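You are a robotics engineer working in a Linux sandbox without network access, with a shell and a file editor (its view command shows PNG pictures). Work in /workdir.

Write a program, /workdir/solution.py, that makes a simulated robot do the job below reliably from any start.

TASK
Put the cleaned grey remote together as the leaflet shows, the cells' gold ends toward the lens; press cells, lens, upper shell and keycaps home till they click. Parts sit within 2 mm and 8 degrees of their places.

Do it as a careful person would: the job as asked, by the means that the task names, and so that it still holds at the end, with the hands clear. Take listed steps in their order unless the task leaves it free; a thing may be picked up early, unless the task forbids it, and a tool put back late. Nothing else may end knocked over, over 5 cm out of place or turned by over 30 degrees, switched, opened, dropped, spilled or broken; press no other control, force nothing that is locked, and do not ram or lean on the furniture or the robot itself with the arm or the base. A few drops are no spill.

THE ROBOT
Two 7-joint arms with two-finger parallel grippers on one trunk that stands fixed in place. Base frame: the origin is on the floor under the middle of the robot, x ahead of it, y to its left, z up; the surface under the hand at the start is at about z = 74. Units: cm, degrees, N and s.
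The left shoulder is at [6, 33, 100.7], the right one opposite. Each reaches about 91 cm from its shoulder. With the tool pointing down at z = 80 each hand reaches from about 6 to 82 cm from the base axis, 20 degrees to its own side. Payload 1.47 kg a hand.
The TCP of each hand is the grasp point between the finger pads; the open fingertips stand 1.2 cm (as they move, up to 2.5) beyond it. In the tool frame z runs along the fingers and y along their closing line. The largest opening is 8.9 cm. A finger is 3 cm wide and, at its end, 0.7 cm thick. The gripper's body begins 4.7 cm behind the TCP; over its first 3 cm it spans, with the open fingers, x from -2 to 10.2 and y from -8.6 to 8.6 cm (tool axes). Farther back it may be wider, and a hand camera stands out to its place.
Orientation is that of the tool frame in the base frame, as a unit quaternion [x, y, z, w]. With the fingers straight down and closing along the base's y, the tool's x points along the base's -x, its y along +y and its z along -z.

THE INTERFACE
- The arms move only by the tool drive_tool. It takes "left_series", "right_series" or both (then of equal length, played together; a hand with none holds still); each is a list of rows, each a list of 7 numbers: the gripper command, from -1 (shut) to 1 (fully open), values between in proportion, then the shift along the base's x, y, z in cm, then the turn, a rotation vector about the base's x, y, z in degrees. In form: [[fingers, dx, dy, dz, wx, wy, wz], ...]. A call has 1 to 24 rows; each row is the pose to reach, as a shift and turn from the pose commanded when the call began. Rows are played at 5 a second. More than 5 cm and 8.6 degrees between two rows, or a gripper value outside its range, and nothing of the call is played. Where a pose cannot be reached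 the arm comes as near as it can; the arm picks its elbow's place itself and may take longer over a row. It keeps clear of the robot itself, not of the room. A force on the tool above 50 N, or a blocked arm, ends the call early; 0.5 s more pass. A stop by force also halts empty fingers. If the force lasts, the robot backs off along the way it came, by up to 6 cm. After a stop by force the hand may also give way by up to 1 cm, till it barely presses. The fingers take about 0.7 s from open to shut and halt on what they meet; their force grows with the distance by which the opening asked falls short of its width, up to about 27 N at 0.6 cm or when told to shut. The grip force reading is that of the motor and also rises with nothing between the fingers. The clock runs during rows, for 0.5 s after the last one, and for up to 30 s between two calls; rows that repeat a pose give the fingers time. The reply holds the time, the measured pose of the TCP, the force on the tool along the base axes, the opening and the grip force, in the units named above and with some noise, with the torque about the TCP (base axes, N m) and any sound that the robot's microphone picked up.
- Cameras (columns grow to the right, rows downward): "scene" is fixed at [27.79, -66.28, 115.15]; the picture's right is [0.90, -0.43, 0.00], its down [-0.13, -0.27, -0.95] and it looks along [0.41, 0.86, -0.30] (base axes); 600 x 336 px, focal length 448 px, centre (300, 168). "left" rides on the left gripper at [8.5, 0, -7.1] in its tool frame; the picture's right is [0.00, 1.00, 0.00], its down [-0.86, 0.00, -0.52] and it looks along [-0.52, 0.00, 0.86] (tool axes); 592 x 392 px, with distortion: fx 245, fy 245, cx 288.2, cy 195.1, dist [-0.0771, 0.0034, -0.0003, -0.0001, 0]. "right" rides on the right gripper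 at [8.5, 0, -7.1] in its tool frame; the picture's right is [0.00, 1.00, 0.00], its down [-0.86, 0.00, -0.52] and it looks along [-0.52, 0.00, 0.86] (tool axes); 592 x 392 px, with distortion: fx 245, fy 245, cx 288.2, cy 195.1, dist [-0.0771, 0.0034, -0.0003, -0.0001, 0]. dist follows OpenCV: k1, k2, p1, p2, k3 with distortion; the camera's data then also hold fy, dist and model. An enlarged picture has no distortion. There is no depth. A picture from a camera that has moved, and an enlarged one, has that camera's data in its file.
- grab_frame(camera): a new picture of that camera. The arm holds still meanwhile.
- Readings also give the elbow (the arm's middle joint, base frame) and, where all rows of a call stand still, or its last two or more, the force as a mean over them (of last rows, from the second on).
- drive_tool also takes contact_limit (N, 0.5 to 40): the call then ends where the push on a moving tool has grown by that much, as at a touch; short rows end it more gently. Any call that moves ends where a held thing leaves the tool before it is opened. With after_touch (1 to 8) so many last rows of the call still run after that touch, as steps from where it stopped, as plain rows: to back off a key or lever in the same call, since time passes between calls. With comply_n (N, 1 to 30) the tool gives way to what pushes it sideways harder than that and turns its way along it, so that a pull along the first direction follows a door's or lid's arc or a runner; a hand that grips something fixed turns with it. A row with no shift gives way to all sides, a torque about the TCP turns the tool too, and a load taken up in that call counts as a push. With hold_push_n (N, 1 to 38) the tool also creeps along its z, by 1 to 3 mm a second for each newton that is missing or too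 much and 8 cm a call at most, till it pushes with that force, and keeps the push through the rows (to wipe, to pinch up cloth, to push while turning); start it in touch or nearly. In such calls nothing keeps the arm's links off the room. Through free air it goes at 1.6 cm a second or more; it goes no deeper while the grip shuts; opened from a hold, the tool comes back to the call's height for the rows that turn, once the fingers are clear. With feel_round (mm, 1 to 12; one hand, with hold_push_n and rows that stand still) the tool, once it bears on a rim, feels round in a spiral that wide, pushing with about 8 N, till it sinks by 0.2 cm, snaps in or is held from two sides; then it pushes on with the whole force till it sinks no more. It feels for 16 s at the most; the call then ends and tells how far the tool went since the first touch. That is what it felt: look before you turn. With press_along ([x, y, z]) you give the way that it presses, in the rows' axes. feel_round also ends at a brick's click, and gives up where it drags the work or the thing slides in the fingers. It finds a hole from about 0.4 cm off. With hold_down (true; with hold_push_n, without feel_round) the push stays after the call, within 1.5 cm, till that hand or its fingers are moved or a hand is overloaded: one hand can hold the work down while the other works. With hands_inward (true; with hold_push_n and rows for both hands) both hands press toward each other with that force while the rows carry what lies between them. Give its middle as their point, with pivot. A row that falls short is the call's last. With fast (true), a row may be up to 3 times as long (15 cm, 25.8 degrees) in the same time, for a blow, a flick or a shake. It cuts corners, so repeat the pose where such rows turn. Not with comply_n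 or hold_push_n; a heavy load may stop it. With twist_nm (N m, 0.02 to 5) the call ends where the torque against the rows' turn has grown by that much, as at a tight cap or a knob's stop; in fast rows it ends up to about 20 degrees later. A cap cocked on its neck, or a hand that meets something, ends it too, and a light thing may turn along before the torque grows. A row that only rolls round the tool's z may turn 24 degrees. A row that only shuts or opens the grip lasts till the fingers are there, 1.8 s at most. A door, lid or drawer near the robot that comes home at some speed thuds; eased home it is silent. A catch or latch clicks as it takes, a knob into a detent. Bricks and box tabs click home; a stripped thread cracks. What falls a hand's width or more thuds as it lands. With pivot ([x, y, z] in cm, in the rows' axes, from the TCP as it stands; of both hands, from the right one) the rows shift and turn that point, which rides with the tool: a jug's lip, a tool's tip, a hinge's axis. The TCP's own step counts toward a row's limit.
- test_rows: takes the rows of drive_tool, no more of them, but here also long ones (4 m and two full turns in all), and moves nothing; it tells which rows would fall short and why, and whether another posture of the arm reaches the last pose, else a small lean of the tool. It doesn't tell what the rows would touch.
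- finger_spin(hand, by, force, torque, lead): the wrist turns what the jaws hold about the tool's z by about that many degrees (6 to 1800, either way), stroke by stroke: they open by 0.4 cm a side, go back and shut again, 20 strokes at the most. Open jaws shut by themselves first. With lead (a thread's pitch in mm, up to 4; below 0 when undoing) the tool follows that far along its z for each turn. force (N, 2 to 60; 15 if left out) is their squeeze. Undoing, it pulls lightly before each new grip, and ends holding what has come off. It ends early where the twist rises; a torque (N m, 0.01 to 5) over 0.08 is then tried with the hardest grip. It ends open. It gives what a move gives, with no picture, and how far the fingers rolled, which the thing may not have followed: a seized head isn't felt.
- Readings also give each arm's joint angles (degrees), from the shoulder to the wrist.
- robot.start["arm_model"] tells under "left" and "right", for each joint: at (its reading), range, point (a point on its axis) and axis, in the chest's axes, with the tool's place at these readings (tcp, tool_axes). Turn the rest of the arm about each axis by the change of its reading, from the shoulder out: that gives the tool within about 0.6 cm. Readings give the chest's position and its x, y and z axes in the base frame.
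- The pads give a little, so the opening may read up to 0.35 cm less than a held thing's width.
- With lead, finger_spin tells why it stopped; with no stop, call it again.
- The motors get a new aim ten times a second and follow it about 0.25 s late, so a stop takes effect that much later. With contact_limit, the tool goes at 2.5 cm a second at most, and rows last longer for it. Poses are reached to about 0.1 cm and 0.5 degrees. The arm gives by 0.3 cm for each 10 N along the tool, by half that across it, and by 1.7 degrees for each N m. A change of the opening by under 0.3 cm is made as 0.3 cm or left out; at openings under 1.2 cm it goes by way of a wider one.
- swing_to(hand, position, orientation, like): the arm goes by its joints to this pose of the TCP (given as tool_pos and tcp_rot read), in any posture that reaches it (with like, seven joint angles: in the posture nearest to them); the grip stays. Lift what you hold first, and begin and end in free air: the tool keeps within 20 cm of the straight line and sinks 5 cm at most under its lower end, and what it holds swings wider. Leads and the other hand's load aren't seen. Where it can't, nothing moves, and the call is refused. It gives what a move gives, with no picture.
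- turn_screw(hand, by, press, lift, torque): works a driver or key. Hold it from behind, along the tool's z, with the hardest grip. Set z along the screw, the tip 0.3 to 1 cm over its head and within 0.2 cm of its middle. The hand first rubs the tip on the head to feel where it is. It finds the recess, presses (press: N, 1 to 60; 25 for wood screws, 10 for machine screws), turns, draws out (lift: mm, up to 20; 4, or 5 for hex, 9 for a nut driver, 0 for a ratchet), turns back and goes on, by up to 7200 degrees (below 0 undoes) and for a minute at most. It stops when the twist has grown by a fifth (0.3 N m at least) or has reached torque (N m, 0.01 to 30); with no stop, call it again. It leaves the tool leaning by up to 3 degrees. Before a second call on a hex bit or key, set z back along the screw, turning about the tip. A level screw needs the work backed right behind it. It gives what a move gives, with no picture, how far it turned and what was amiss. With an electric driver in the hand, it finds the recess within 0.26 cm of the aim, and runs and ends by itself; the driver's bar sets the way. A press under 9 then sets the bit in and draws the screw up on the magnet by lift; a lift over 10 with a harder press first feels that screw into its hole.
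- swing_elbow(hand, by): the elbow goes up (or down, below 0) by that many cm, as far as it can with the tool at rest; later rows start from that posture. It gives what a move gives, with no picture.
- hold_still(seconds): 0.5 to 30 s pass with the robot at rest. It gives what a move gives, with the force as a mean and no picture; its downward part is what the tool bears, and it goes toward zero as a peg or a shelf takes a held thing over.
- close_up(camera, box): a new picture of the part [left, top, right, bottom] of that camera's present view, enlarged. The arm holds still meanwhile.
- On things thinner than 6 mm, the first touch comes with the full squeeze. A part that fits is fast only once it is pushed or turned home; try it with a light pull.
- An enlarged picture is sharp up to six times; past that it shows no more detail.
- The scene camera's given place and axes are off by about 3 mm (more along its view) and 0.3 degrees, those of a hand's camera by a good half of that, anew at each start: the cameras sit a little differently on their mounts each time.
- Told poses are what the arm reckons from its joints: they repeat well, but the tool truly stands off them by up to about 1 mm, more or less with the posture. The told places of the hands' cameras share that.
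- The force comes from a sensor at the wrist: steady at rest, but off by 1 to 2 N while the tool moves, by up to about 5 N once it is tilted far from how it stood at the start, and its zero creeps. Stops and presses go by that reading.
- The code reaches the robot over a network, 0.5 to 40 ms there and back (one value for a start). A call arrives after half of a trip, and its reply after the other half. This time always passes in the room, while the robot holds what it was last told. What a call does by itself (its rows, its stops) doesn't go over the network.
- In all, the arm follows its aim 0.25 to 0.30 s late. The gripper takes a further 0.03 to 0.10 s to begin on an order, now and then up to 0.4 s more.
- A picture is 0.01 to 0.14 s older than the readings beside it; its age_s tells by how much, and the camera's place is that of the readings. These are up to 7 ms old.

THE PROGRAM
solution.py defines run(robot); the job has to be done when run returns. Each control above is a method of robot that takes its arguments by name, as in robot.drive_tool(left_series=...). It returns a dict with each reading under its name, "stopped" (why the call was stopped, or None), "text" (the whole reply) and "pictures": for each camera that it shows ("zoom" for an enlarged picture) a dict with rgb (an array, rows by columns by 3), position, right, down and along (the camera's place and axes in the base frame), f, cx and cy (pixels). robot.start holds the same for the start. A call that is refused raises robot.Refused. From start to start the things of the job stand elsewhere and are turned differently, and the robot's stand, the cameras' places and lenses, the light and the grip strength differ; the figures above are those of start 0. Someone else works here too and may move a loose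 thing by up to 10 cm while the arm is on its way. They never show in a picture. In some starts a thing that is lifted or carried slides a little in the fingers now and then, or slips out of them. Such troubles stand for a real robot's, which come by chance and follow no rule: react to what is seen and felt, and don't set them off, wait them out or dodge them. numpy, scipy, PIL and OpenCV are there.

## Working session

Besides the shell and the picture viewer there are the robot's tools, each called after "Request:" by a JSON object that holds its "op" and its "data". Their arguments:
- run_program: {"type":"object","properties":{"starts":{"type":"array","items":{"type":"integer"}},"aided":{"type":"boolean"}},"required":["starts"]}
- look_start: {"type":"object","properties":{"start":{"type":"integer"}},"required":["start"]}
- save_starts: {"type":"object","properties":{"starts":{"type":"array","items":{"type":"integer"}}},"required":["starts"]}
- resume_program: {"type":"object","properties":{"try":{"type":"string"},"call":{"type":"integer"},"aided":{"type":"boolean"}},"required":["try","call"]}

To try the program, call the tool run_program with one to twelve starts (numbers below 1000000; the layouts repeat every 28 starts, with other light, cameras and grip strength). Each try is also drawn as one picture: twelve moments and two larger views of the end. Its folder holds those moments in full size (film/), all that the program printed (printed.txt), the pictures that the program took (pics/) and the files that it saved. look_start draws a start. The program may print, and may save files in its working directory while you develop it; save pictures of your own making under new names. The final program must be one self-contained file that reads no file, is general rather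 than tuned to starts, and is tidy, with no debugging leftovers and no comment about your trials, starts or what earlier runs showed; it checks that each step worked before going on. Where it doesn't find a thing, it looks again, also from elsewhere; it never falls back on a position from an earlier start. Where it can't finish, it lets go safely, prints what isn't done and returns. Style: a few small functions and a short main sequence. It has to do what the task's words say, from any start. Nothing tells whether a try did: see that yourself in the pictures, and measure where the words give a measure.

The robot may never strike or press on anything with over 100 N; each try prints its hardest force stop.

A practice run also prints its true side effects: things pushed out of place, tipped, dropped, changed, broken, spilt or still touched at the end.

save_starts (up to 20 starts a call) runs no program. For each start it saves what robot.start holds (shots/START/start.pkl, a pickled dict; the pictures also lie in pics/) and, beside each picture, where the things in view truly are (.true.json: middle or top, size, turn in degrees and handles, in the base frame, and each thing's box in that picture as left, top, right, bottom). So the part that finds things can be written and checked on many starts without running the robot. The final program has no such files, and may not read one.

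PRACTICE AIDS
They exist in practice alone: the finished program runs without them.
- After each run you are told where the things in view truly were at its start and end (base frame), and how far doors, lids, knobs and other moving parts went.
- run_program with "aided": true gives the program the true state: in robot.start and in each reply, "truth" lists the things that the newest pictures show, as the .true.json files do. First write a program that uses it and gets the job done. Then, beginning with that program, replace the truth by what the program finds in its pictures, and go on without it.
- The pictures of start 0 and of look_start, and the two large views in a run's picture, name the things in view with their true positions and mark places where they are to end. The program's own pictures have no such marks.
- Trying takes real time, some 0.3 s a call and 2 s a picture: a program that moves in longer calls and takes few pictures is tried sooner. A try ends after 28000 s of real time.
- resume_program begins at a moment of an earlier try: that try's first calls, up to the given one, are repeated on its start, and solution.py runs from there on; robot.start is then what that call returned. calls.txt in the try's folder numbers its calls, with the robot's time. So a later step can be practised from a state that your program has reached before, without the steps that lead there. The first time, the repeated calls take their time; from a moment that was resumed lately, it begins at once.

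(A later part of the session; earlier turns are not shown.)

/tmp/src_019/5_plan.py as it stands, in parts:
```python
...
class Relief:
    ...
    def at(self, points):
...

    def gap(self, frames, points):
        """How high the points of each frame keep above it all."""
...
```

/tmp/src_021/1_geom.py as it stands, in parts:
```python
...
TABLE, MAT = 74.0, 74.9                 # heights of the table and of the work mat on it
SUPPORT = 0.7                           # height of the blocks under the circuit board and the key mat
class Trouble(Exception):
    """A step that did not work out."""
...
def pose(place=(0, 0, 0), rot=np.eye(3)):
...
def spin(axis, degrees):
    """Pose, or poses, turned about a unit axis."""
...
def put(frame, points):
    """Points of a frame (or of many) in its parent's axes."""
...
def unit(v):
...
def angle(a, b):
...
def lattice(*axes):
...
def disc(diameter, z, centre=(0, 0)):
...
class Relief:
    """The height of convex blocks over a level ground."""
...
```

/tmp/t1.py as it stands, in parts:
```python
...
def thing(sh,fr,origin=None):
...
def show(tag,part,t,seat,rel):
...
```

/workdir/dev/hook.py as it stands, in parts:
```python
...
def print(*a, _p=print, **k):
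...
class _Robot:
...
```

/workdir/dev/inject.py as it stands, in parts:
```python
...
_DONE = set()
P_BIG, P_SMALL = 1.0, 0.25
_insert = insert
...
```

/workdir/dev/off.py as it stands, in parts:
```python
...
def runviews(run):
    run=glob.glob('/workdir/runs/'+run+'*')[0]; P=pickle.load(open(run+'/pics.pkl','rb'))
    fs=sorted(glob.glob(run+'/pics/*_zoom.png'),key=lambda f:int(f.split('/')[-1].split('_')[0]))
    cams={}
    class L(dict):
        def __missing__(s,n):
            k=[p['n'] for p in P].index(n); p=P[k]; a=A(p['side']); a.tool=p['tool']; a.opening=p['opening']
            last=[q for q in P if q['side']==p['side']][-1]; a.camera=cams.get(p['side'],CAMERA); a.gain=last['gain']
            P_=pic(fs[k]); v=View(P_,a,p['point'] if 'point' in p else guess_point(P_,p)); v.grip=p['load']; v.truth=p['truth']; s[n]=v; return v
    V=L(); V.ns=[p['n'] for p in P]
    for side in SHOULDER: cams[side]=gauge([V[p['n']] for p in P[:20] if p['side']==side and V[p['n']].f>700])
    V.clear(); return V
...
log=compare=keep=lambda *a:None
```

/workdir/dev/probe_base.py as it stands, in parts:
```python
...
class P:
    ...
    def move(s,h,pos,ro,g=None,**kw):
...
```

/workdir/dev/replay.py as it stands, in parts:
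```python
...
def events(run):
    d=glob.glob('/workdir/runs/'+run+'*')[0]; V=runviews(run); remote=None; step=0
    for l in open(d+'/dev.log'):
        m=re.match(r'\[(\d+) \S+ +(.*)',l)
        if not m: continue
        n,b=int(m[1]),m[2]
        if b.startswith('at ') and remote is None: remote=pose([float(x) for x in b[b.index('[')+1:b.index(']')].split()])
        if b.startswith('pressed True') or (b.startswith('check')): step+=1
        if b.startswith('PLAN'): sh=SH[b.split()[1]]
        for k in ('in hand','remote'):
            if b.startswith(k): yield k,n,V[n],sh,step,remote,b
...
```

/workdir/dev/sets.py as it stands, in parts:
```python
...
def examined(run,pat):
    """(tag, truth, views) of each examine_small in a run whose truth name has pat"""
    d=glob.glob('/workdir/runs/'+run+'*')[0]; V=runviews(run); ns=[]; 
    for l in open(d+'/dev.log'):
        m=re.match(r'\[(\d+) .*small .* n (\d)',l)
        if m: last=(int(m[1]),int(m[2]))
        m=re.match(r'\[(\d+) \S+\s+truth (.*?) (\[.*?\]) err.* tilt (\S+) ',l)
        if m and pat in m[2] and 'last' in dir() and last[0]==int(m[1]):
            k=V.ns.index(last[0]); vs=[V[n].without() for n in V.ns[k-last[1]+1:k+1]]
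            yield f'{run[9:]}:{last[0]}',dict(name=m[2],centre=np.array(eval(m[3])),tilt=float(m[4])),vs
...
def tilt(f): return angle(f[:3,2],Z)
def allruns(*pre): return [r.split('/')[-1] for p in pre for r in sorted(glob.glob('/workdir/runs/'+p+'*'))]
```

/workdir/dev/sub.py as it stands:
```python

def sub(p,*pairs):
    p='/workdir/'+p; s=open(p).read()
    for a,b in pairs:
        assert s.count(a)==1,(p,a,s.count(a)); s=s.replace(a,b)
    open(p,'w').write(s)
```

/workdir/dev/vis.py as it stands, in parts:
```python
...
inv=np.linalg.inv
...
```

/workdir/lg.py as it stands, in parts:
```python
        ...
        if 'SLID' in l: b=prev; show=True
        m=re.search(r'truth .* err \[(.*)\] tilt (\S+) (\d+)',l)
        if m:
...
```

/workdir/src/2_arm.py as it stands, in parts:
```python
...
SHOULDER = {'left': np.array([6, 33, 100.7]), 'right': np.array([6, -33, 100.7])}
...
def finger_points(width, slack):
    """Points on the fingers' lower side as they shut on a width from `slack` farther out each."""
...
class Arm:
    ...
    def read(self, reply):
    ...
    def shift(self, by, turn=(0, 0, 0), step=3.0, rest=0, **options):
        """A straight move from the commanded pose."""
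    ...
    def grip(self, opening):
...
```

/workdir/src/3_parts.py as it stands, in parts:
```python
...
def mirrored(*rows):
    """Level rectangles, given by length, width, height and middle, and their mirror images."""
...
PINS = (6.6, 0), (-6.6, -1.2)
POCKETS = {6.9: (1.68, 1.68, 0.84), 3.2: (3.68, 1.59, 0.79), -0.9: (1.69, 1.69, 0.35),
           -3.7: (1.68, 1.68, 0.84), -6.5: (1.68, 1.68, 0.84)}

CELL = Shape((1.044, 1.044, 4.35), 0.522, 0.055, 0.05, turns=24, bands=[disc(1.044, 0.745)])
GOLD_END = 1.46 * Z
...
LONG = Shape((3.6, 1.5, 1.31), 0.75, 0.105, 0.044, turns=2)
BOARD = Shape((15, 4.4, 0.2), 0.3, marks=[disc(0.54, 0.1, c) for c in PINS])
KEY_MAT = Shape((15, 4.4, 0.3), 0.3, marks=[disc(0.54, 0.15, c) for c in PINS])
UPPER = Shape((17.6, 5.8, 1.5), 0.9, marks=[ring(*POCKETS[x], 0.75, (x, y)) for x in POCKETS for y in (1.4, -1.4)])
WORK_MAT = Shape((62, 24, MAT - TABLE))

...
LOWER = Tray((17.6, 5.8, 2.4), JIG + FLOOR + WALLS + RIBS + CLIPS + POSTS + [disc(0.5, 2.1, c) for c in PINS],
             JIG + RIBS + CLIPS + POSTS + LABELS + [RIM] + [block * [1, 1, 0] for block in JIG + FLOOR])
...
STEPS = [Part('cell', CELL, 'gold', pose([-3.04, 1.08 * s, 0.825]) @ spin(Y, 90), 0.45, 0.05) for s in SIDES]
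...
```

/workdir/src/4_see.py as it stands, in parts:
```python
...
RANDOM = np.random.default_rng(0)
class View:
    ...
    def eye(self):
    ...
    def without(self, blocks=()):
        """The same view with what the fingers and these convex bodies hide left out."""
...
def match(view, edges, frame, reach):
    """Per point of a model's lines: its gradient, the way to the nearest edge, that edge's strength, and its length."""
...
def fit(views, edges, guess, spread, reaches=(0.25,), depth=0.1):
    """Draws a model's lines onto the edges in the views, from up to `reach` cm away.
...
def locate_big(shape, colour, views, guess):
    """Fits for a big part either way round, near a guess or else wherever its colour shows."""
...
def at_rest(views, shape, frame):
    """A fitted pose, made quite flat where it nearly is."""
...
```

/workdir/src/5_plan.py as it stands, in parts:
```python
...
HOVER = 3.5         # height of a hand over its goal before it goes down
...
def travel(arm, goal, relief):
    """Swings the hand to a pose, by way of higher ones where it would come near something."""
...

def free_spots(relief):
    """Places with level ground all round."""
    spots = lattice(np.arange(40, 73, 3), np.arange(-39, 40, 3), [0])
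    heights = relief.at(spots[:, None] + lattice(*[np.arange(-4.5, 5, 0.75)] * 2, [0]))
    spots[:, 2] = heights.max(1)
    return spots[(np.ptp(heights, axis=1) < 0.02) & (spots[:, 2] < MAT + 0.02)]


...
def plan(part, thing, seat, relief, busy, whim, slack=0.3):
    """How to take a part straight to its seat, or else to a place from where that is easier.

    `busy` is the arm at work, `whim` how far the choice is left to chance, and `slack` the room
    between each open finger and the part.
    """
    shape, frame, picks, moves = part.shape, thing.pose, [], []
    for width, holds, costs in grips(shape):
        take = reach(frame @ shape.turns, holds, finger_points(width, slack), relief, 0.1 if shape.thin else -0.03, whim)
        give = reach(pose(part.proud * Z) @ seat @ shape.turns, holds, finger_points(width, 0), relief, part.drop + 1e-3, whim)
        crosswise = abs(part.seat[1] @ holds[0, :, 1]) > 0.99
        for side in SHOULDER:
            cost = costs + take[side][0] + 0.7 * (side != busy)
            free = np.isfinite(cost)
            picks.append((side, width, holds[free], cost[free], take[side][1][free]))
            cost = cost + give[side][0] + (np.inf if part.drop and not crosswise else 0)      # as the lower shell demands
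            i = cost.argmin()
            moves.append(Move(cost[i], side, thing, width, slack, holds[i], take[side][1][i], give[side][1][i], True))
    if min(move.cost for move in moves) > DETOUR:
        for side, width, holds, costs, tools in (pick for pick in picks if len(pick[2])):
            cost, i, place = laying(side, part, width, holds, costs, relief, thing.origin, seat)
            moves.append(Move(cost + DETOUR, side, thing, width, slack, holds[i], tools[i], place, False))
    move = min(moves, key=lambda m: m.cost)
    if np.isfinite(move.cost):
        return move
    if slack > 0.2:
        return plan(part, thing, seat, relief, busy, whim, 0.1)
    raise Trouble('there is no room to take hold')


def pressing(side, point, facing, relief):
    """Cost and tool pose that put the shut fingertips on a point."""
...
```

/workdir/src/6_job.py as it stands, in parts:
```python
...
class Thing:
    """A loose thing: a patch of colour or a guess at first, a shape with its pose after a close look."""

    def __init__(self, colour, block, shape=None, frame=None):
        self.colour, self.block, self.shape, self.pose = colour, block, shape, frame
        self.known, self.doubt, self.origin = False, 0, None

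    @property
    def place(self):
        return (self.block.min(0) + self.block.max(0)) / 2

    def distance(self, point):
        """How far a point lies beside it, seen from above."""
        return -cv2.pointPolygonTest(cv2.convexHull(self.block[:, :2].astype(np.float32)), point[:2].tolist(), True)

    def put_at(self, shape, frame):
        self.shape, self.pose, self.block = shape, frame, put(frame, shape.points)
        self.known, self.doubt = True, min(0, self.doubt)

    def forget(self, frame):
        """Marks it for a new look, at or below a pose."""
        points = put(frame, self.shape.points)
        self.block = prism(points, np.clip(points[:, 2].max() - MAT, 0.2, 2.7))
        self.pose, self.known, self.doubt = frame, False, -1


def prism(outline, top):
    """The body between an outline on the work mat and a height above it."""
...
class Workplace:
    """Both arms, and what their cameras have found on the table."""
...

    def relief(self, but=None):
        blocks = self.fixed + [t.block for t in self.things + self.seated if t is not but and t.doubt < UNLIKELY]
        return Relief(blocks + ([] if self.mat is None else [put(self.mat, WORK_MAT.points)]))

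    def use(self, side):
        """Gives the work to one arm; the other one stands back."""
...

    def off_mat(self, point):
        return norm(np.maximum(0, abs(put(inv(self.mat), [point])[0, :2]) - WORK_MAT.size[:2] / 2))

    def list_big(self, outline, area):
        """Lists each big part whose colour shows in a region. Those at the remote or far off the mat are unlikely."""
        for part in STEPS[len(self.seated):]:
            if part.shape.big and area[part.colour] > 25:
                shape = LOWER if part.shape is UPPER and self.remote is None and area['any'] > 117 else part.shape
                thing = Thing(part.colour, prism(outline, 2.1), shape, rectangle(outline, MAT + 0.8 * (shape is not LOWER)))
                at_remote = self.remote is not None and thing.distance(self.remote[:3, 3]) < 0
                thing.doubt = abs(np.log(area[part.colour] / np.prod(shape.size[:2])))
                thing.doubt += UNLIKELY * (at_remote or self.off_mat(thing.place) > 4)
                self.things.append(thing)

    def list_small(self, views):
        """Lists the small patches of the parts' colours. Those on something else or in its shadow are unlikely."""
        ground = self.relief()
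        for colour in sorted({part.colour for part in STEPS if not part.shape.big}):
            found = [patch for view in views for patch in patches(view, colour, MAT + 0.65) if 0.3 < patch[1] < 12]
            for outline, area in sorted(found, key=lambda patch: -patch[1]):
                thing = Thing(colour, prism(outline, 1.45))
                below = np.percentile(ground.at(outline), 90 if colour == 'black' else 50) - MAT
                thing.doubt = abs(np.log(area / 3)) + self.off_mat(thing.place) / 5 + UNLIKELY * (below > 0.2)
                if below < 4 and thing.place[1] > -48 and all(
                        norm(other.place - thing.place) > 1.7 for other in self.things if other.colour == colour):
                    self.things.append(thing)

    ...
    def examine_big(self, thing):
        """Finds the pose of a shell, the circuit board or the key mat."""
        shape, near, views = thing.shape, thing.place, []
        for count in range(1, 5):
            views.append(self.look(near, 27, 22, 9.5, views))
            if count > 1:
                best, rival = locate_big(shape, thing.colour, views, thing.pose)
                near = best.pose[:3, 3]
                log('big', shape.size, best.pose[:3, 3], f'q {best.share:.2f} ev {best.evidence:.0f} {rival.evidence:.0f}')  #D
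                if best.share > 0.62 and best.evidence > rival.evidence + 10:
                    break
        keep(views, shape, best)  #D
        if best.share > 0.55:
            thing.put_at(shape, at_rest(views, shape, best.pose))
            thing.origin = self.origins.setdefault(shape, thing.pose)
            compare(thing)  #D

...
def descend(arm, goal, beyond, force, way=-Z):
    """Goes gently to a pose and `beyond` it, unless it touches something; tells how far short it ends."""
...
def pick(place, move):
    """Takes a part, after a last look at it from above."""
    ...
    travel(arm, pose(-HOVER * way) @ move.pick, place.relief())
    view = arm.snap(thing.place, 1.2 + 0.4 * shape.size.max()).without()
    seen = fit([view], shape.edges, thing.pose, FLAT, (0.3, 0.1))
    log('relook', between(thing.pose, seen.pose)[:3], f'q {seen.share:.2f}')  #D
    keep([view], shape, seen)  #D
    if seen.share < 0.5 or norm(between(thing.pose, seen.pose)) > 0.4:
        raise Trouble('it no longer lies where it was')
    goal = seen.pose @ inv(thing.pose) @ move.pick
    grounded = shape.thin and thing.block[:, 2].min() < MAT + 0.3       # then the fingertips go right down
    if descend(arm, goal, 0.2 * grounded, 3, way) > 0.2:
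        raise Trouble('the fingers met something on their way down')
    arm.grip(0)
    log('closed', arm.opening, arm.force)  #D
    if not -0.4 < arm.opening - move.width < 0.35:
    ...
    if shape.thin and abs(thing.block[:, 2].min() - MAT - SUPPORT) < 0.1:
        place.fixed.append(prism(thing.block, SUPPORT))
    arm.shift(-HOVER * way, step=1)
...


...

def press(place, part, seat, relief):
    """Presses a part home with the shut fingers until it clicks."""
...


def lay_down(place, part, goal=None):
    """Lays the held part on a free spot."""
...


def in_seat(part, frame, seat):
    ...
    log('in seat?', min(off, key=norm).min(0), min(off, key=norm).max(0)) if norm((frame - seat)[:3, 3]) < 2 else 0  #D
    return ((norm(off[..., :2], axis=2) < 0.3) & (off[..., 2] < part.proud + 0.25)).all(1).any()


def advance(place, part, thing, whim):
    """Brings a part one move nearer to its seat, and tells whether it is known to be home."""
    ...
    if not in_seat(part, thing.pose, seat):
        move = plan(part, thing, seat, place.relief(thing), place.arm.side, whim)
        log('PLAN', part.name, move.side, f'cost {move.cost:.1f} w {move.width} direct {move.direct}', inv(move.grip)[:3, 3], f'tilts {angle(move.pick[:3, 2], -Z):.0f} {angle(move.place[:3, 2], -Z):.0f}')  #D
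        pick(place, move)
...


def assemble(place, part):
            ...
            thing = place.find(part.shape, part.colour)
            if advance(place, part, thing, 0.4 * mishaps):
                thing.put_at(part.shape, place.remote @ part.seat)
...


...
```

View /tmp/a.png

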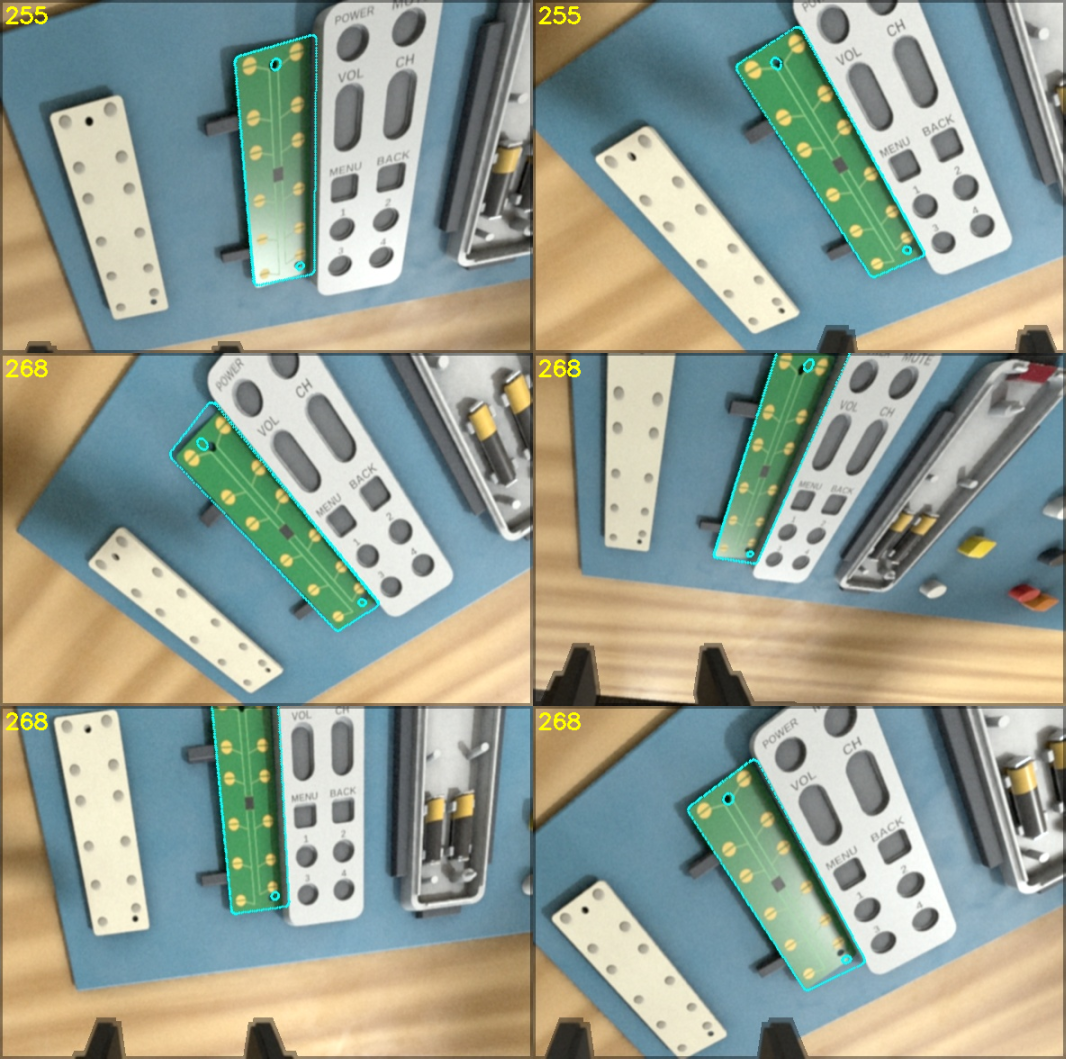

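```bash
cd /workdir && sed -i 's/W=2)/W=2.1)/g' /tmp/t3.py && OMP_NUM_THREADS=1 python3 /tmp/t3.py >/dev/null
```

```text
(no output)
```

View /tmp/a.png

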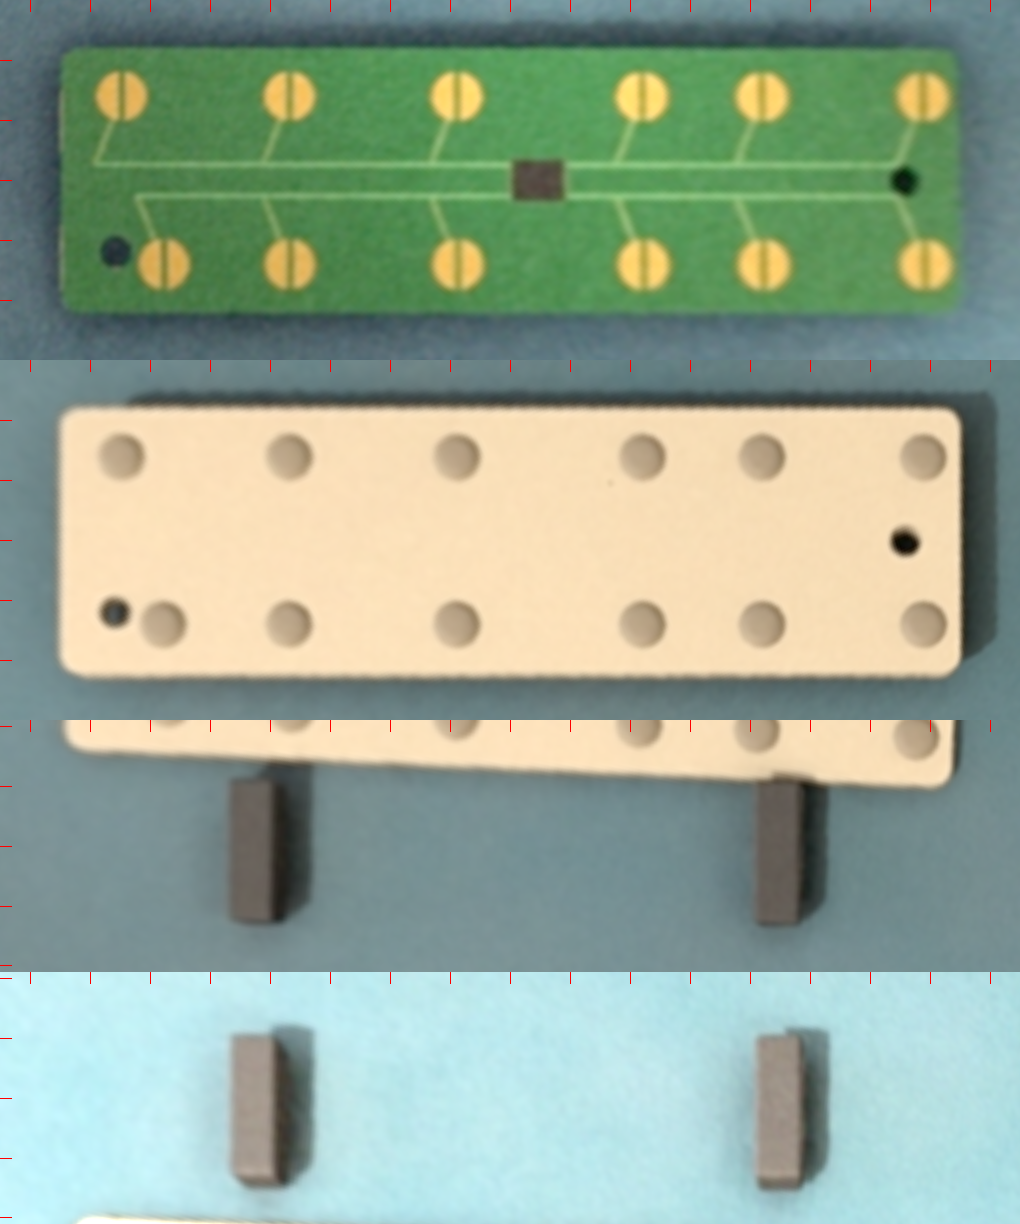

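```bash
cd /workdir && python3 - <<'EOF'
exec(open('/workdir/dev/sub.py').read())
sub('src/3_parts.py',
('''           -3.7: (1.68, 1.68, 0.84), -6.5: (1.68, 1.68, 0.84)}
''','''           -3.7: (1.68, 1.68, 0.84), -6.5: (1.68, 1.68, 0.84)}
CONTACTS = [*product((6.9, 4.2, 2.2, -0.9, -3.7), (1.4, -1.4)), (-6.5, 1.4), (-5.8, -1.4)]
'''),
("marks=[disc(0.54, 0.1, c) for c in PINS])","marks=[disc(0.54, 0.1, c) for c in PINS] + [disc(0.87, 0.1, c) for c in CONTACTS])"),
("marks=[disc(0.54, 0.15, c) for c in PINS])","marks=[disc(0.54, 0.15, c) for c in PINS] + [disc(0.78, 0.15, c) for c in CONTACTS])"),
('''WORK_MAT = Shape''','''SUPPORTS = mirrored(*((0.8, 2.5, 0, x, 0) for x in (4.38, -4.38)))
WORK_MAT = Shape'''))
sub('src/6_job.py',("place.fixed.append(prism(thing.block, SUPPORT))","place.fixed += [prism(put(thing.pose, block), SUPPORT) for block in SUPPORTS]"))
EOF
cat > dev/exp_drag.py <<'EOF'


def run(robot):
    r = _Robot(robot); place = Workplace(r)
    rep = r.grab_frame(camera='scene'); T = {t['name']: t for t in rep['truth']}
    rep = r.grab_frame(camera='left'); T.update({t['name']: t for t in rep['truth']})
    t = T['green circuit board']
    if 'cream key mat' in T and T['cream key mat']['centre'][2] < 75.3: t = T['cream key mat']
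    print(t)
    c = np.array(t['centre']); arm = place.use('left'); relief = Relief([], MAT + 0.2)
    cost, tools = pressing('left', c + 0.15 * Z, np.eye(3), Relief([]))
    goal = tools[cost.argmin()]; print('tilt', angle(goal[:3, 2], -Z))
    arm.grip(0); travel(arm, pose(3 * Z) @ goal, relief); rest = arm.force
    descend(arm, goal, 0.6, 3)
    for k in range(6):
        arm.shift([-1.9, 0, 0], step=0.5, hold_push_n=5)
        rep = r.grab_frame(camera='left'); tt = [x for x in rep['truth'] if x['name'] == t['name']]
        print(arm.tool[:3, 3], arm.force - rest, arm.stopped, [(x['centre'], x['tilt'], x.get('turn')) for x in tt])
    arm.shift(4 * Z)
EOF
./build.sh dev/exp_drag.py; for s in 140 152 156; do grep -E "^ *(26[0-2]|31[0-7]) " runs/022_start$s/calls.txt | cut -c1-60 | head -3; done
```

```text
1409 solution.py
260 328.4 s hold_still
261 328.4 s close_up
262 331.0 s swing_to
260 307.7 s drive_tool
261 308.4 s drive_tool
262 309.1 s drive_tool
260 315.5 s drive_tool
261 316.2 s drive_tool
262 319.9 s drive_tool
```

Request:
{"op": "resume_program", "data": {"try": "022_start140", "call": 261, "aided": true}}

```text
start 140: the program ran to its end; ended at 347 s after 20 calls; force stops 0; side effects: none; picture: runs/023_start140/film.png
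truly, at the start (base frame, cm): green circuit board middle [67.0, 28.0, 75.7], turned -90.0 degrees; cream key mat middle [67.0, 36.0, 75.7], turned -90.0 degrees; black and gold cell middle [80.1, -18.5, 75.1], turned -95.0 degrees; black and gold cell middle [75.2, -15.3, 75.4], turned 76.0 degrees; dark red lens middle [76.6, -21.9, 74.4], turned -167.0 degrees; upper remote shell middle [67.0, 19.8, 75.6], turned -90.0 degrees; round red keycap middle [59.0, -2.5, 75.5], turned -90.0 degrees; round black keycap middle [64.0, -6.5, 75.5], turned -90.0 degrees; long blue keycap middle [78.4, 13.0, 75.5], turned -169.0 degrees; long green keycap middle [66.8, -19.0, 75.5], turned 36.0 degrees; square orange keycap middle [59.0, -11.0, 75.5], turned -90.0 degrees; square yellow keycap middle [64.0, 2.0, 75.5], turned -90.0 degrees; round white keycap middle [59.0, 2.0, 75.5], turned -90.0 degrees; round white keycap middle [68.2, -2.0, 75.5], turned -90.0 degrees; round white keycap middle [64.5, -11.0, 75.5], turned -90.0 degrees; round white keycap middle [71.3, -2.9, 75.5], turned -84.0 degrees
truly, at the end (base frame, cm): green circuit board middle [58.1, 15.5, 76.2], turned -92.0 degrees; cream key mat middle [67.0, 36.0, 75.7], turned -90.0 degrees; black and gold cell middle [64.0, 8.9, 75.7], turned -90.0 degrees; black and gold cell middle [64.0, 11.1, 75.7], turned -90.0 degrees; upper remote shell middle [59.0, 20.1, 75.6], turned -92.0 degrees; round red keycap middle [59.0, -2.5, 75.5], turned -90.0 degrees; round black keycap middle [64.0, -6.5, 75.5], turned -90.0 degrees; long blue keycap middle [78.4, 13.0, 75.5], turned -169.0 degrees; long green keycap middle [66.8, -19.0, 75.5], turned 36.0 degrees; square orange keycap middle [59.0, -11.0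, 75.5], turned -90.0 degrees; square yellow keycap middle [64.0, 2.0, 75.5], turned -90.0 degrees; round white keycap middle [59.0, 2.0, 75.5], turned -90.0 degrees; round white keycap middle [68.2, -2.0, 75.5], turned -90.0 degrees; round white keycap middle [64.5, -11.0, 75.5], turned -90.0 degrees; round white keycap middle [71.3, -2.9, 75.5], turned -84.0 degrees; lower remote shell middle [67.0, 10.0, 75.9], turned -90.0 degrees
{'name': 'green circuit board', 'centre': [67.0, 15.3, 76.2], 'size': [4.4, 15.0, 0.2], 'yaw': -89.0, 'tilt': 10, 'foot_top_z': [75.7, 76.7]}
tilt 0.00011459665254114654
[65.28 15.2  78.67] [ 1.  -0.3  6.6] None [([66.6, 15.5, 76.2], 10, None)]
[63.34 15.29 78.67] [1.9 0.4 4.4] None [([65.6, 15.5, 76.2], 10, None)]
[61.38 15.36 78.67] [1.6 0.4 4.7] None [([63.8, 15.5, 76.2], 10, None)]
[59.6  15.33 78.66] [2.2 0.2 4.7] None [([62.1, 15.5, 76.2], 10, None)]
[57.64 15.29 78.67] [1.6 0.3 3.4] None [([60.2, 15.4, 76.2], 10, None)]
[55.71 15.33 78.66] [1.2 0.3 4.5] None [([58.3, 15.4, 76.2], 16, None)]
```

Request:
{"op": "resume_program", "data": {"try": "022_start156", "call": 316, "aided": true}}

```text
start 156: the program ran to its end; ended at 402 s after 20 calls; force stops 0; side effects: none; picture: runs/024_start156/film.png
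truly, at the start (base frame, cm): green circuit board middle [62.0, 13.0, 75.7], turned -90.0 degrees; cream key mat middle [62.0, 21.0, 75.7], turned -90.0 degrees; black and gold cell middle [57.7, -33.2, 75.4], turned -143.0 degrees; black and gold cell middle [70.2, -12.3, 75.4], turned -46.0 degrees; dark red lens middle [52.8, -35.9, 75.3], turned 153.0 degrees; upper remote shell middle [62.0, 4.8, 75.6], turned -90.0 degrees; round red keycap middle [54.0, -17.5, 75.5], turned -90.0 degrees; round black keycap middle [59.0, -21.5, 75.5], turned -90.0 degrees; long blue keycap middle [71.8, -17.4, 75.5], turned -117.0 degrees; long green keycap middle [73.3, -29.4, 75.5], turned 82.0 degrees; square orange keycap middle [54.0, -26.0, 75.5], turned -90.0 degrees; square yellow keycap middle [59.0, -13.0, 75.5], turned -90.0 degrees; round white keycap middle [54.0, -13.0, 75.5], turned -90.0 degrees; round white keycap middle [63.2, -17.0, 75.5], turned -90.0 degrees; round white keycap middle [59.5, -26.0, 75.5], turned -90.0 degrees; round white keycap middle [66.0, -34.3, 75.5], turned -157.0 degrees
truly, at the end (base frame, cm): green circuit board middle [62.1, -5.1, 76.5], turned -90.0 degrees; cream key mat middle [51.5, 16.6, 75.0], turned -91.0 degrees; black and gold cell middle [59.0, -3.9, 75.7], turned -90.0 degrees; upper remote shell middle [62.0, 4.8, 75.6], turned -90.0 degrees; round red keycap middle [54.0, -17.5, 75.5], turned -90.0 degrees; round black keycap middle [59.0, -21.5, 75.5], turned -90.0 degrees; long blue keycap middle [71.8, -17.4, 75.5], turned -117.0 degrees; long green keycap middle [73.3, -29.4, 75.5], turned 82.0 degrees; square orange keycap middle [54.0, -26.0, 75.5], turned -90.0 degrees; square yellow keycap middle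 [59.0, -13.0, 75.5], turned -90.0 degrees; round white keycap middle [54.0, -13.0, 75.5], turned -90.0 degrees; round white keycap middle [63.2, -17.0, 75.5], turned -90.0 degrees; round white keycap middle [59.5, -26.0, 75.5], turned -90.0 degrees; round white keycap middle [66.0, -34.3, 75.5], turned -157.0 degrees; lower remote shell middle [62.0, -5.0, 75.9], turned -90.0 degrees; repair plate middle [62.0, -5.0, 74.8], turned -90.0 degrees
{'name': 'cream key mat', 'centre': [61.9, 16.7, 75.0], 'size': [4.4, 15.0, 0.3], 'yaw': -92.0, 'tilt': 0, 'foot_top_z': [74.9, 75.2]}
tilt 0.00011459665254114654
[60.28 16.65 77.61] [3.4 0.5 4.5] None [([60.6, 16.6, 75.0], 0, None)]
[58.38 16.66 77.61] [3.2 0.5 4.6] None [([58.9, 16.6, 75.0], 0, None)]
[56.54 16.66 77.62] [3.6 0.2 4.8] None [([57.2, 16.6, 75.0], 0, None)]
[54.6  16.62 77.6 ] [3.3 0.6 4.8] None [([55.3, 16.6, 75.0], 0, None)]
[52.75 16.66 77.59] [3.4 0.8 5.8] None [([53.5, 16.6, 75.0], 0, None)]
[50.74 16.58 77.6 ] [1.5 0.5 5.9] None [([51.6, 16.6, 75.0], 0, None)]
```

```bash
cd /workdir && cat > /tmp/t4.py <<'EOF'
exec(open('/workdir/dev/replay.py').read())
R=[];R2=[];O=[]
for run in allruns('021','022'):
    d='/workdir/runs/'+run
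    if not glob.glob(d+'/pics.pkl'): continue
    V=runviews(run); L=open(d+'/dev.log').read().split('\n'); remote=None; cnt=0; done=0
    for i,l in enumerate(L):
        m=re.match(r'\[(\d+) \S+ +(.*)',l)
        if not m: continue
        n,b=int(m[1]),m[2]
        if b.startswith('big'): cnt+=1; last=b; continue
        if remote is None and cnt and (b.startswith('at ') or 'lower' in b):
            remote=pose([float(x) for x in re.findall(r'\[([-\d. ]+)\]',last)[1].split()][:2]+[MAT])
        if cnt and b.startswith('truth') and ('board' in b or 'key mat' in b):
            sh,col=(BOARD,'green') if 'board' in b else (KEY_MAT,'cream')
            k=V.ns.index(n); vs=[V[x].without() for x in V.ns[k-cnt:k-cnt+2]]
            tr=np.array(eval(re.search(r'(\[.*?\]) err',b)[1])); tl=float(re.search(r'tilt (\S+)',b)[1])
            seat=remote@STEPS[3 if sh is BOARD else 4].seat
            if norm(tr-seat[:3,3])<0.4 and tl==0:
                best,rv=locate_big(sh,col,vs,seat)
                off=put(best.pose,sh.points)-put(seat,sh.points); R.append([norm(off[:,:2],axis=1).max(),off[:,2].min(),off[:,2].max(),best.share,best.evidence-rv.evidence])
                ws=[];q=[]
                for v in vs:
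                    s=fit([v.without([put(seat,sh.points*1.05)])],LOWER.edges,remote,[0.15,0.15,0.003,0.02,0.02,0.4],(0.3,0.1))
                    w=copy(v); w.tool=pose(remote[:3,3]-s.pose[:3,3])@v.tool; ws.append(w); q.append(s.share)
                best,rv=locate_big(sh,col,ws,seat)
                off=put(best.pose,sh.points)-put(seat,sh.points); R2.append([norm(off[:,:2],axis=1).max(),off[:,2].min(),off[:,2].max(),best.share,min(q)])
            elif tl>0 and done<4:
                done+=1; best,rv=locate_big(sh,col,vs,pose(tr+[0.3,-0.3,5]))
                print(run[9:],n,best.pose[:3,3]-tr,tl,round(tilt(best.pose)),f'{best.share:.2f} {best.evidence-rv.evidence:.0f}')
            elif tl==0:
                best,rv=locate_big(sh,col,vs,pose(tr)); O.append([*(best.pose[:3,3]-tr),tilt(best.pose),best.share])
        cnt=0
for A_ in (R,R2,O):
    A_=np.array(A_); print(len(A_),'min',A_.min(0),'med',np.median(A_,0),'max',A_.max(0))
EOF
OMP_NUM_THREADS=1 python3 /tmp/t4.py
```

```text
140 261 [-0.113  0.016 -0.058] 10.0 11 0.74 248
140 274 [-0.105 -0.007 -0.065] 10.0 11 0.73 220
140 281 [-0.109 -0.013 -0.05 ] 10.0 11 0.73 236
140 288 [-0.123  0.015 -0.075] 10.0 11 0.74 251
152 310 [ 0.107 -0.054  0.047] 11.0 11 0.79 194
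152 323 [ 0.098 -0.049  0.025] 11.0 11 0.79 197
152 330 [ 0.089 -0.065  0.039] 11.0 12 0.78 217
152 337 [ 0.098 -0.043  0.054] 11.0 11 0.76 181
154 255 [0.024 0.074 0.045] 10.0 9 0.63 54
154 268 [0.039 0.125 0.077] 10.0 8 0.60 88
154 283 [ 0.05  -0.034 -0.06 ] 12.0 12 0.80 244
154 290 [ 0.049 -0.024 -0.077] 12.0 13 0.80 231
156 223 [-0.025 -0.061 -0.029] 13.0 13 0.75 220
160 218 [ 0.101 -0.107  0.131] 26.0 21 0.62 111
160 237 [ 0.104 -0.064  0.098] 26.0 26 0.71 195
160 244 [ 0.104 -0.123  0.189] 26.0 21 0.61 116
160 257 [ 0.1   -0.054  0.058] 26.0 27 0.66 178
21 min [  0.04   -0.175  -0.11    0.727 188.928] med [  0.172  -0.05    0.03    0.777 233.022] max [  0.326   0.034   0.231   0.844 318.422]
21 min [ 0.024 -0.148 -0.087  0.728  0.642] med [ 0.089 -0.029  0.054  0.777  0.733] max [0.129 0.048 0.203 0.844 0.779]
41 min [-0.131 -0.128 -0.324  0.     0.   ] med [ 0.012 -0.021  0.027  0.294  0.815] max [0.144 0.224 0.153 1.247 0.876]
```

```bash
cd /workdir && python3 - <<'EOF'
exec(open('/workdir/dev/sub.py').read())
sub('src/5_plan.py',
('''    """How to take a part straight to its seat, or else to a place from where that is easier.
''','''    """How to take a part straight to its seat, or else to a place from where that is easier; None without room.
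'''),
('''    if slack > 0.2:
        return plan(part, thing, seat, relief, busy, whim, 0.1)
    raise Trouble('there is no room to take hold')
''','''    return plan(part, thing, seat, relief, busy, whim, 0.1) if slack > 0.2 else None


def dragging(thing, relief, mat):
    """The level stroke that takes a part to where it has the most room, best of all partly over the mat's edge."""
    def sunk(points):
        return np.clip(relief.at(points) - points[..., 2], 0, 1.5)

    body = put(thing.pose, lattice(*np.linspace(-thing.shape.size, thing.shape.size, 13).T / 2))
    around = (body[::5, None] + disc(3, -0.6)[::4]).reshape(-1, 3)
    strokes = np.vstack([disc(2 * length, 0) for length in ((4, 8, 11) if thing.shape.big else (2.5,))])
    blocked = np.mean([sunk(share * strokes[:, None] + body).max(1) for share in np.linspace(0.1, 1, 10)], 0)
    cost = blocked + sunk(strokes[:, None] + around).mean(1) + off_mat(mat, thing.place + strokes) / 3
    return strokes[(cost + 0.05 * RANDOM.random(len(cost))).argmin()]
'''),
('''def free_spots(relief):''','''def off_mat(mat, points):
    """How far points lie beyond the work mat."""
    return norm(np.maximum(0, abs((points - mat[:3, 3]) @ mat[:3, :2]) - WORK_MAT.size[:2] / 2), axis=-1)


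def free_spots(relief):'''))
s=open('src/6_job.py').read()
a=s.index('def press(place'); b=s.index('def lay_down(')
s=s[:a]+'''def poise(place, point, relief):
    """Brings the shut fingers of either hand over a point; tells the tool pose that would touch it."""
    options = []
    for side, arm in place.arms.items():
        costs, tools = pressing(side, point, place.remote[:3, :3], relief)
        costs += norm(tools[:, :3, :3] - arm.tool[:3, :3], axis=(1, 2)) / 2 + 2 * (arm is not place.arm)
        options.append((costs.min(), side, tools[costs.argmin()]))
    cost, side, goal = min(options)
    if np.isinf(cost):
        raise Trouble('it lies out of reach')
    place.use(side).grip(0)
    travel(place.arm, pose(2.2 * Z) @ goal, relief)
    return goal


def press(place, part, seat, relief):
    """Presses a part home until it clicks, and only lightly while it stands higher than it should."""
    goal = poise(place, np.r_[seat[:2, 3], put(seat, part.shape.points)[:, 2].max() + part.proud], relief)
    arm, rest = place.arm, place.arm.force
    descend(arm, goal, 0.4, 3)
    way, depth = -Z - 0.27 * unit((seat[:3, 3] - SHOULDER[arm.side]) * [1, 1, 0]), 0       # the arm gives outward
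    while not place.clicked and depth < 3 and norm(arm.force - rest) < (40 if arm.tool[2, 3] < goal[2, 3] + 0.3 else 12):
        arm.shift(0.25 * way)
        depth += 0.25
    log('pressed', place.clicked, (arm.tool - goal)[:3, 3], arm.force - rest, depth)  #D
    arm.shift(-depth * way + HOVER * Z, step=1)
    if not place.clicked:
        raise Trouble('it does not click home')


def drag(place, thing):
    """Slides a part that cannot be gripped along under the fingertips."""
    relief, top = place.relief(thing), thing.block[:, 2].max()
    stroke = dragging(thing, relief, place.mat)
    log('!!! DRAG', thing.colour, thing.place, stroke)  #D
    goal = poise(place, np.r_[thing.place[:2], top], relief)
    descend(place.arm, goal, top - thing.place[2], 2)
    place.arm.shift(stroke, step=0.5, hold_push_n=4)
    place.arm.shift(HOVER * Z, step=1)
    for other in place.things:
        if other.known and other is not thing and other.distance(thing.place) < 3:
            other.forget(other.pose)
    thing.forget(pose(0.9 * stroke) @ thing.pose)


'''+s[b:]
open('src/6_job.py','w').write(s)
sub('src/6_job.py',
('''    def off_mat(self, point):
        return norm(np.maximum(0, abs(put(inv(self.mat), [point])[0, :2]) - WORK_MAT.size[:2] / 2))

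''',''),
("self.off_mat(thing.place) > 4","off_mat(self.mat, thing.place) > 4"),
("self.off_mat(thing.place) / 5","off_mat(self.mat, thing.place) / 5"),
('''    def relief(self, but=None):''','''    @property
    def clicked(self):
        """Whether a click was heard since a part was last picked up."""
        return any(arm.clicked for arm in self.arms.values())

    def relief(self, but=None):'''),
("        if best.share > 0.55:\n            thing.put_at(shape, at_rest(views, shape, best.pose))","        if best.share > 0.5:\n            thing.put_at(shape, at_rest(views, shape, best.pose))"),
('''    grounded = shape.thin and thing.block[:, 2].min() < MAT + 0.3       # then the fingertips go right down
''','''    grounded = shape.thin and place.relief(thing).gap(move.pick[None], finger_points(move.width, move.slack))[0] < 0.15
'''),
('''    return ((norm(off[..., :2], axis=2) < 0.3) & (off[..., 2] < part.proud + 0.25)).all(1).any()''',
'''    beside, above = (0.45, 0.3) if part.shape.big else (0.3, 0.25)
    return ((norm(off[..., :2], axis=2) < beside) & (off[..., 2] < part.proud + above)).all(1).any()'''),
('''def advance(place, part, thing, whim):''','''def advance(place, part, thing, mishaps):'''),
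('''place.arm.side, whim)
''','''place.arm.side, 0.4 * mishaps)
        if move is None or RANDOM.random() < 0.1 * (mishaps - 2):
            drag(place, thing)
            return False
'''),
("advance(place, part, thing, 0.4 * mishaps)","advance(place, part, thing, mishaps)"),
)
EOF
cat > /tmp/t5.py <<'EOF'
exec(open('/tmp/t1.py').read().split('for x0')[0])
x0,y0=62,10
R=pose([x0,y0,MAT]); M=pose([x0,y0,74.45])@spin(Z,90); mat=put(M,WORK_MAT.points)
base=[mat]+[put(R,b) for b in LOWER.blocks]+[lattice([x0+14.2+k*0.56,x0+30],[-70,70],[75+k]) for k in range(26)]
base+=[put(R@pose([0,9.8,.75]),UPPER.points)]+[prism(put(R@pose([0,18,0]),b),SUPPORT) for b in SUPPORTS]+[put(R@pose([0,26,.85]),KEY_MAT.points)]
rel=Relief(base)
for tag,fr in dict(a=pose([0,4.2,.87])@spin(X,-22),b=pose([0,5.3,1.28])@spin(Z,1)@spin(X,10),c=pose([.2,15.6,.52])@spin(Z,1)@spin(X,11),d=pose([0,5.8,1.05])@spin(X,26),e=pose([0,21.5,.1])@spin(Z,-2),f=pose([0,15,.5])@spin(Z,-2)@spin(X,10)).items():
    t=thing(BOARD,R@fr,R@pose([0,18,.8])); t0=time.time(); s=dragging(t,rel,M); print(tag,plan(STEPS[3],t,R@STEPS[3].seat,rel,'left',0) is not None,s,round(time.time()-t0,1))
    show('   ',STEPS[3],thing(BOARD,pose(.9*s)@R@fr,t.origin),R@STEPS[3].seat,rel) if plan(STEPS[3],thing(BOARD,pose(.9*s)@R@fr,t.origin),R@STEPS[3].seat,rel,'left',0) else print('    none')
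EOF
OMP_NUM_THREADS=1 python3 /tmp/t5.py
```

```text
a False [-11.   0.   0.] 0.4
    circuit board left 22.3 w 4.40 False [ 2.772 -0.     3.417] tilts 31 23 tips -0.76 0.21 0.2s
b False [-11.   0.   0.] 0.3
    circuit board right 4.1 w 4.40 True [ 1.5   -0.     2.044] tilts 10 0 tips 0.48 1.30 0.2s
c False [-11.   0.   0.] 0.3
    circuit board right 8.4 w 4.40 True [ 2.974 -0.     2.661] tilts 13 8 tips -0.28 1.35 0.1s
d False [-11.   0.   0.] 0.3
    circuit board left 22.2 w 4.40 False [ 2.772 -0.     3.417] tilts 34 23 tips -0.75 0.21 0.2s
e False [-0. -4.  0.] 0.4
    circuit board left 5.0 w 4.40 True [ 0.    -0.     2.194] tilts 0 0 tips -0.05 1.45 0.1s
f False [0. 4. 0.] 0.3
    circuit board left 6.5 w 4.40 True [0.    0.    2.269] tilts 10 0 tips -0.08 1.52 0.3s
```

```bash
cd /workdir && python3 - <<'EOF'
exec(open('/workdir/dev/sub.py').read())
sub('src/5_plan.py',("lattice(*np.linspace(-thing.shape.size, thing.shape.size, 13).T / 2))","lattice(*[np.linspace(-1, 1, 13)] * 3) * np.maximum(0, thing.shape.size / 2 - 0.3))"),
("disc(3, -0.6)","disc(3.6, -0.6)"))
EOF
OMP_NUM_THREADS=1 python3 /tmp/t5.py | grep -v "^  "; sed -i 's/P_BIG, P_SMALL = 1.0, 0.25/P_BIG, P_SMALL = 1.0, 0.15/' dev/inject.py; ./build.sh dev/inject.py
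```

```text
a False [-11.   0.   0.] 0.3
b False [-11.   0.   0.] 0.3
c False [-11.   0.   0.] 0.3
d False [-11.   0.   0.] 0.3
e False [-11.   0.   0.] 0.3
f False [-11.   0.   0.] 0.3
1455 solution.py
```

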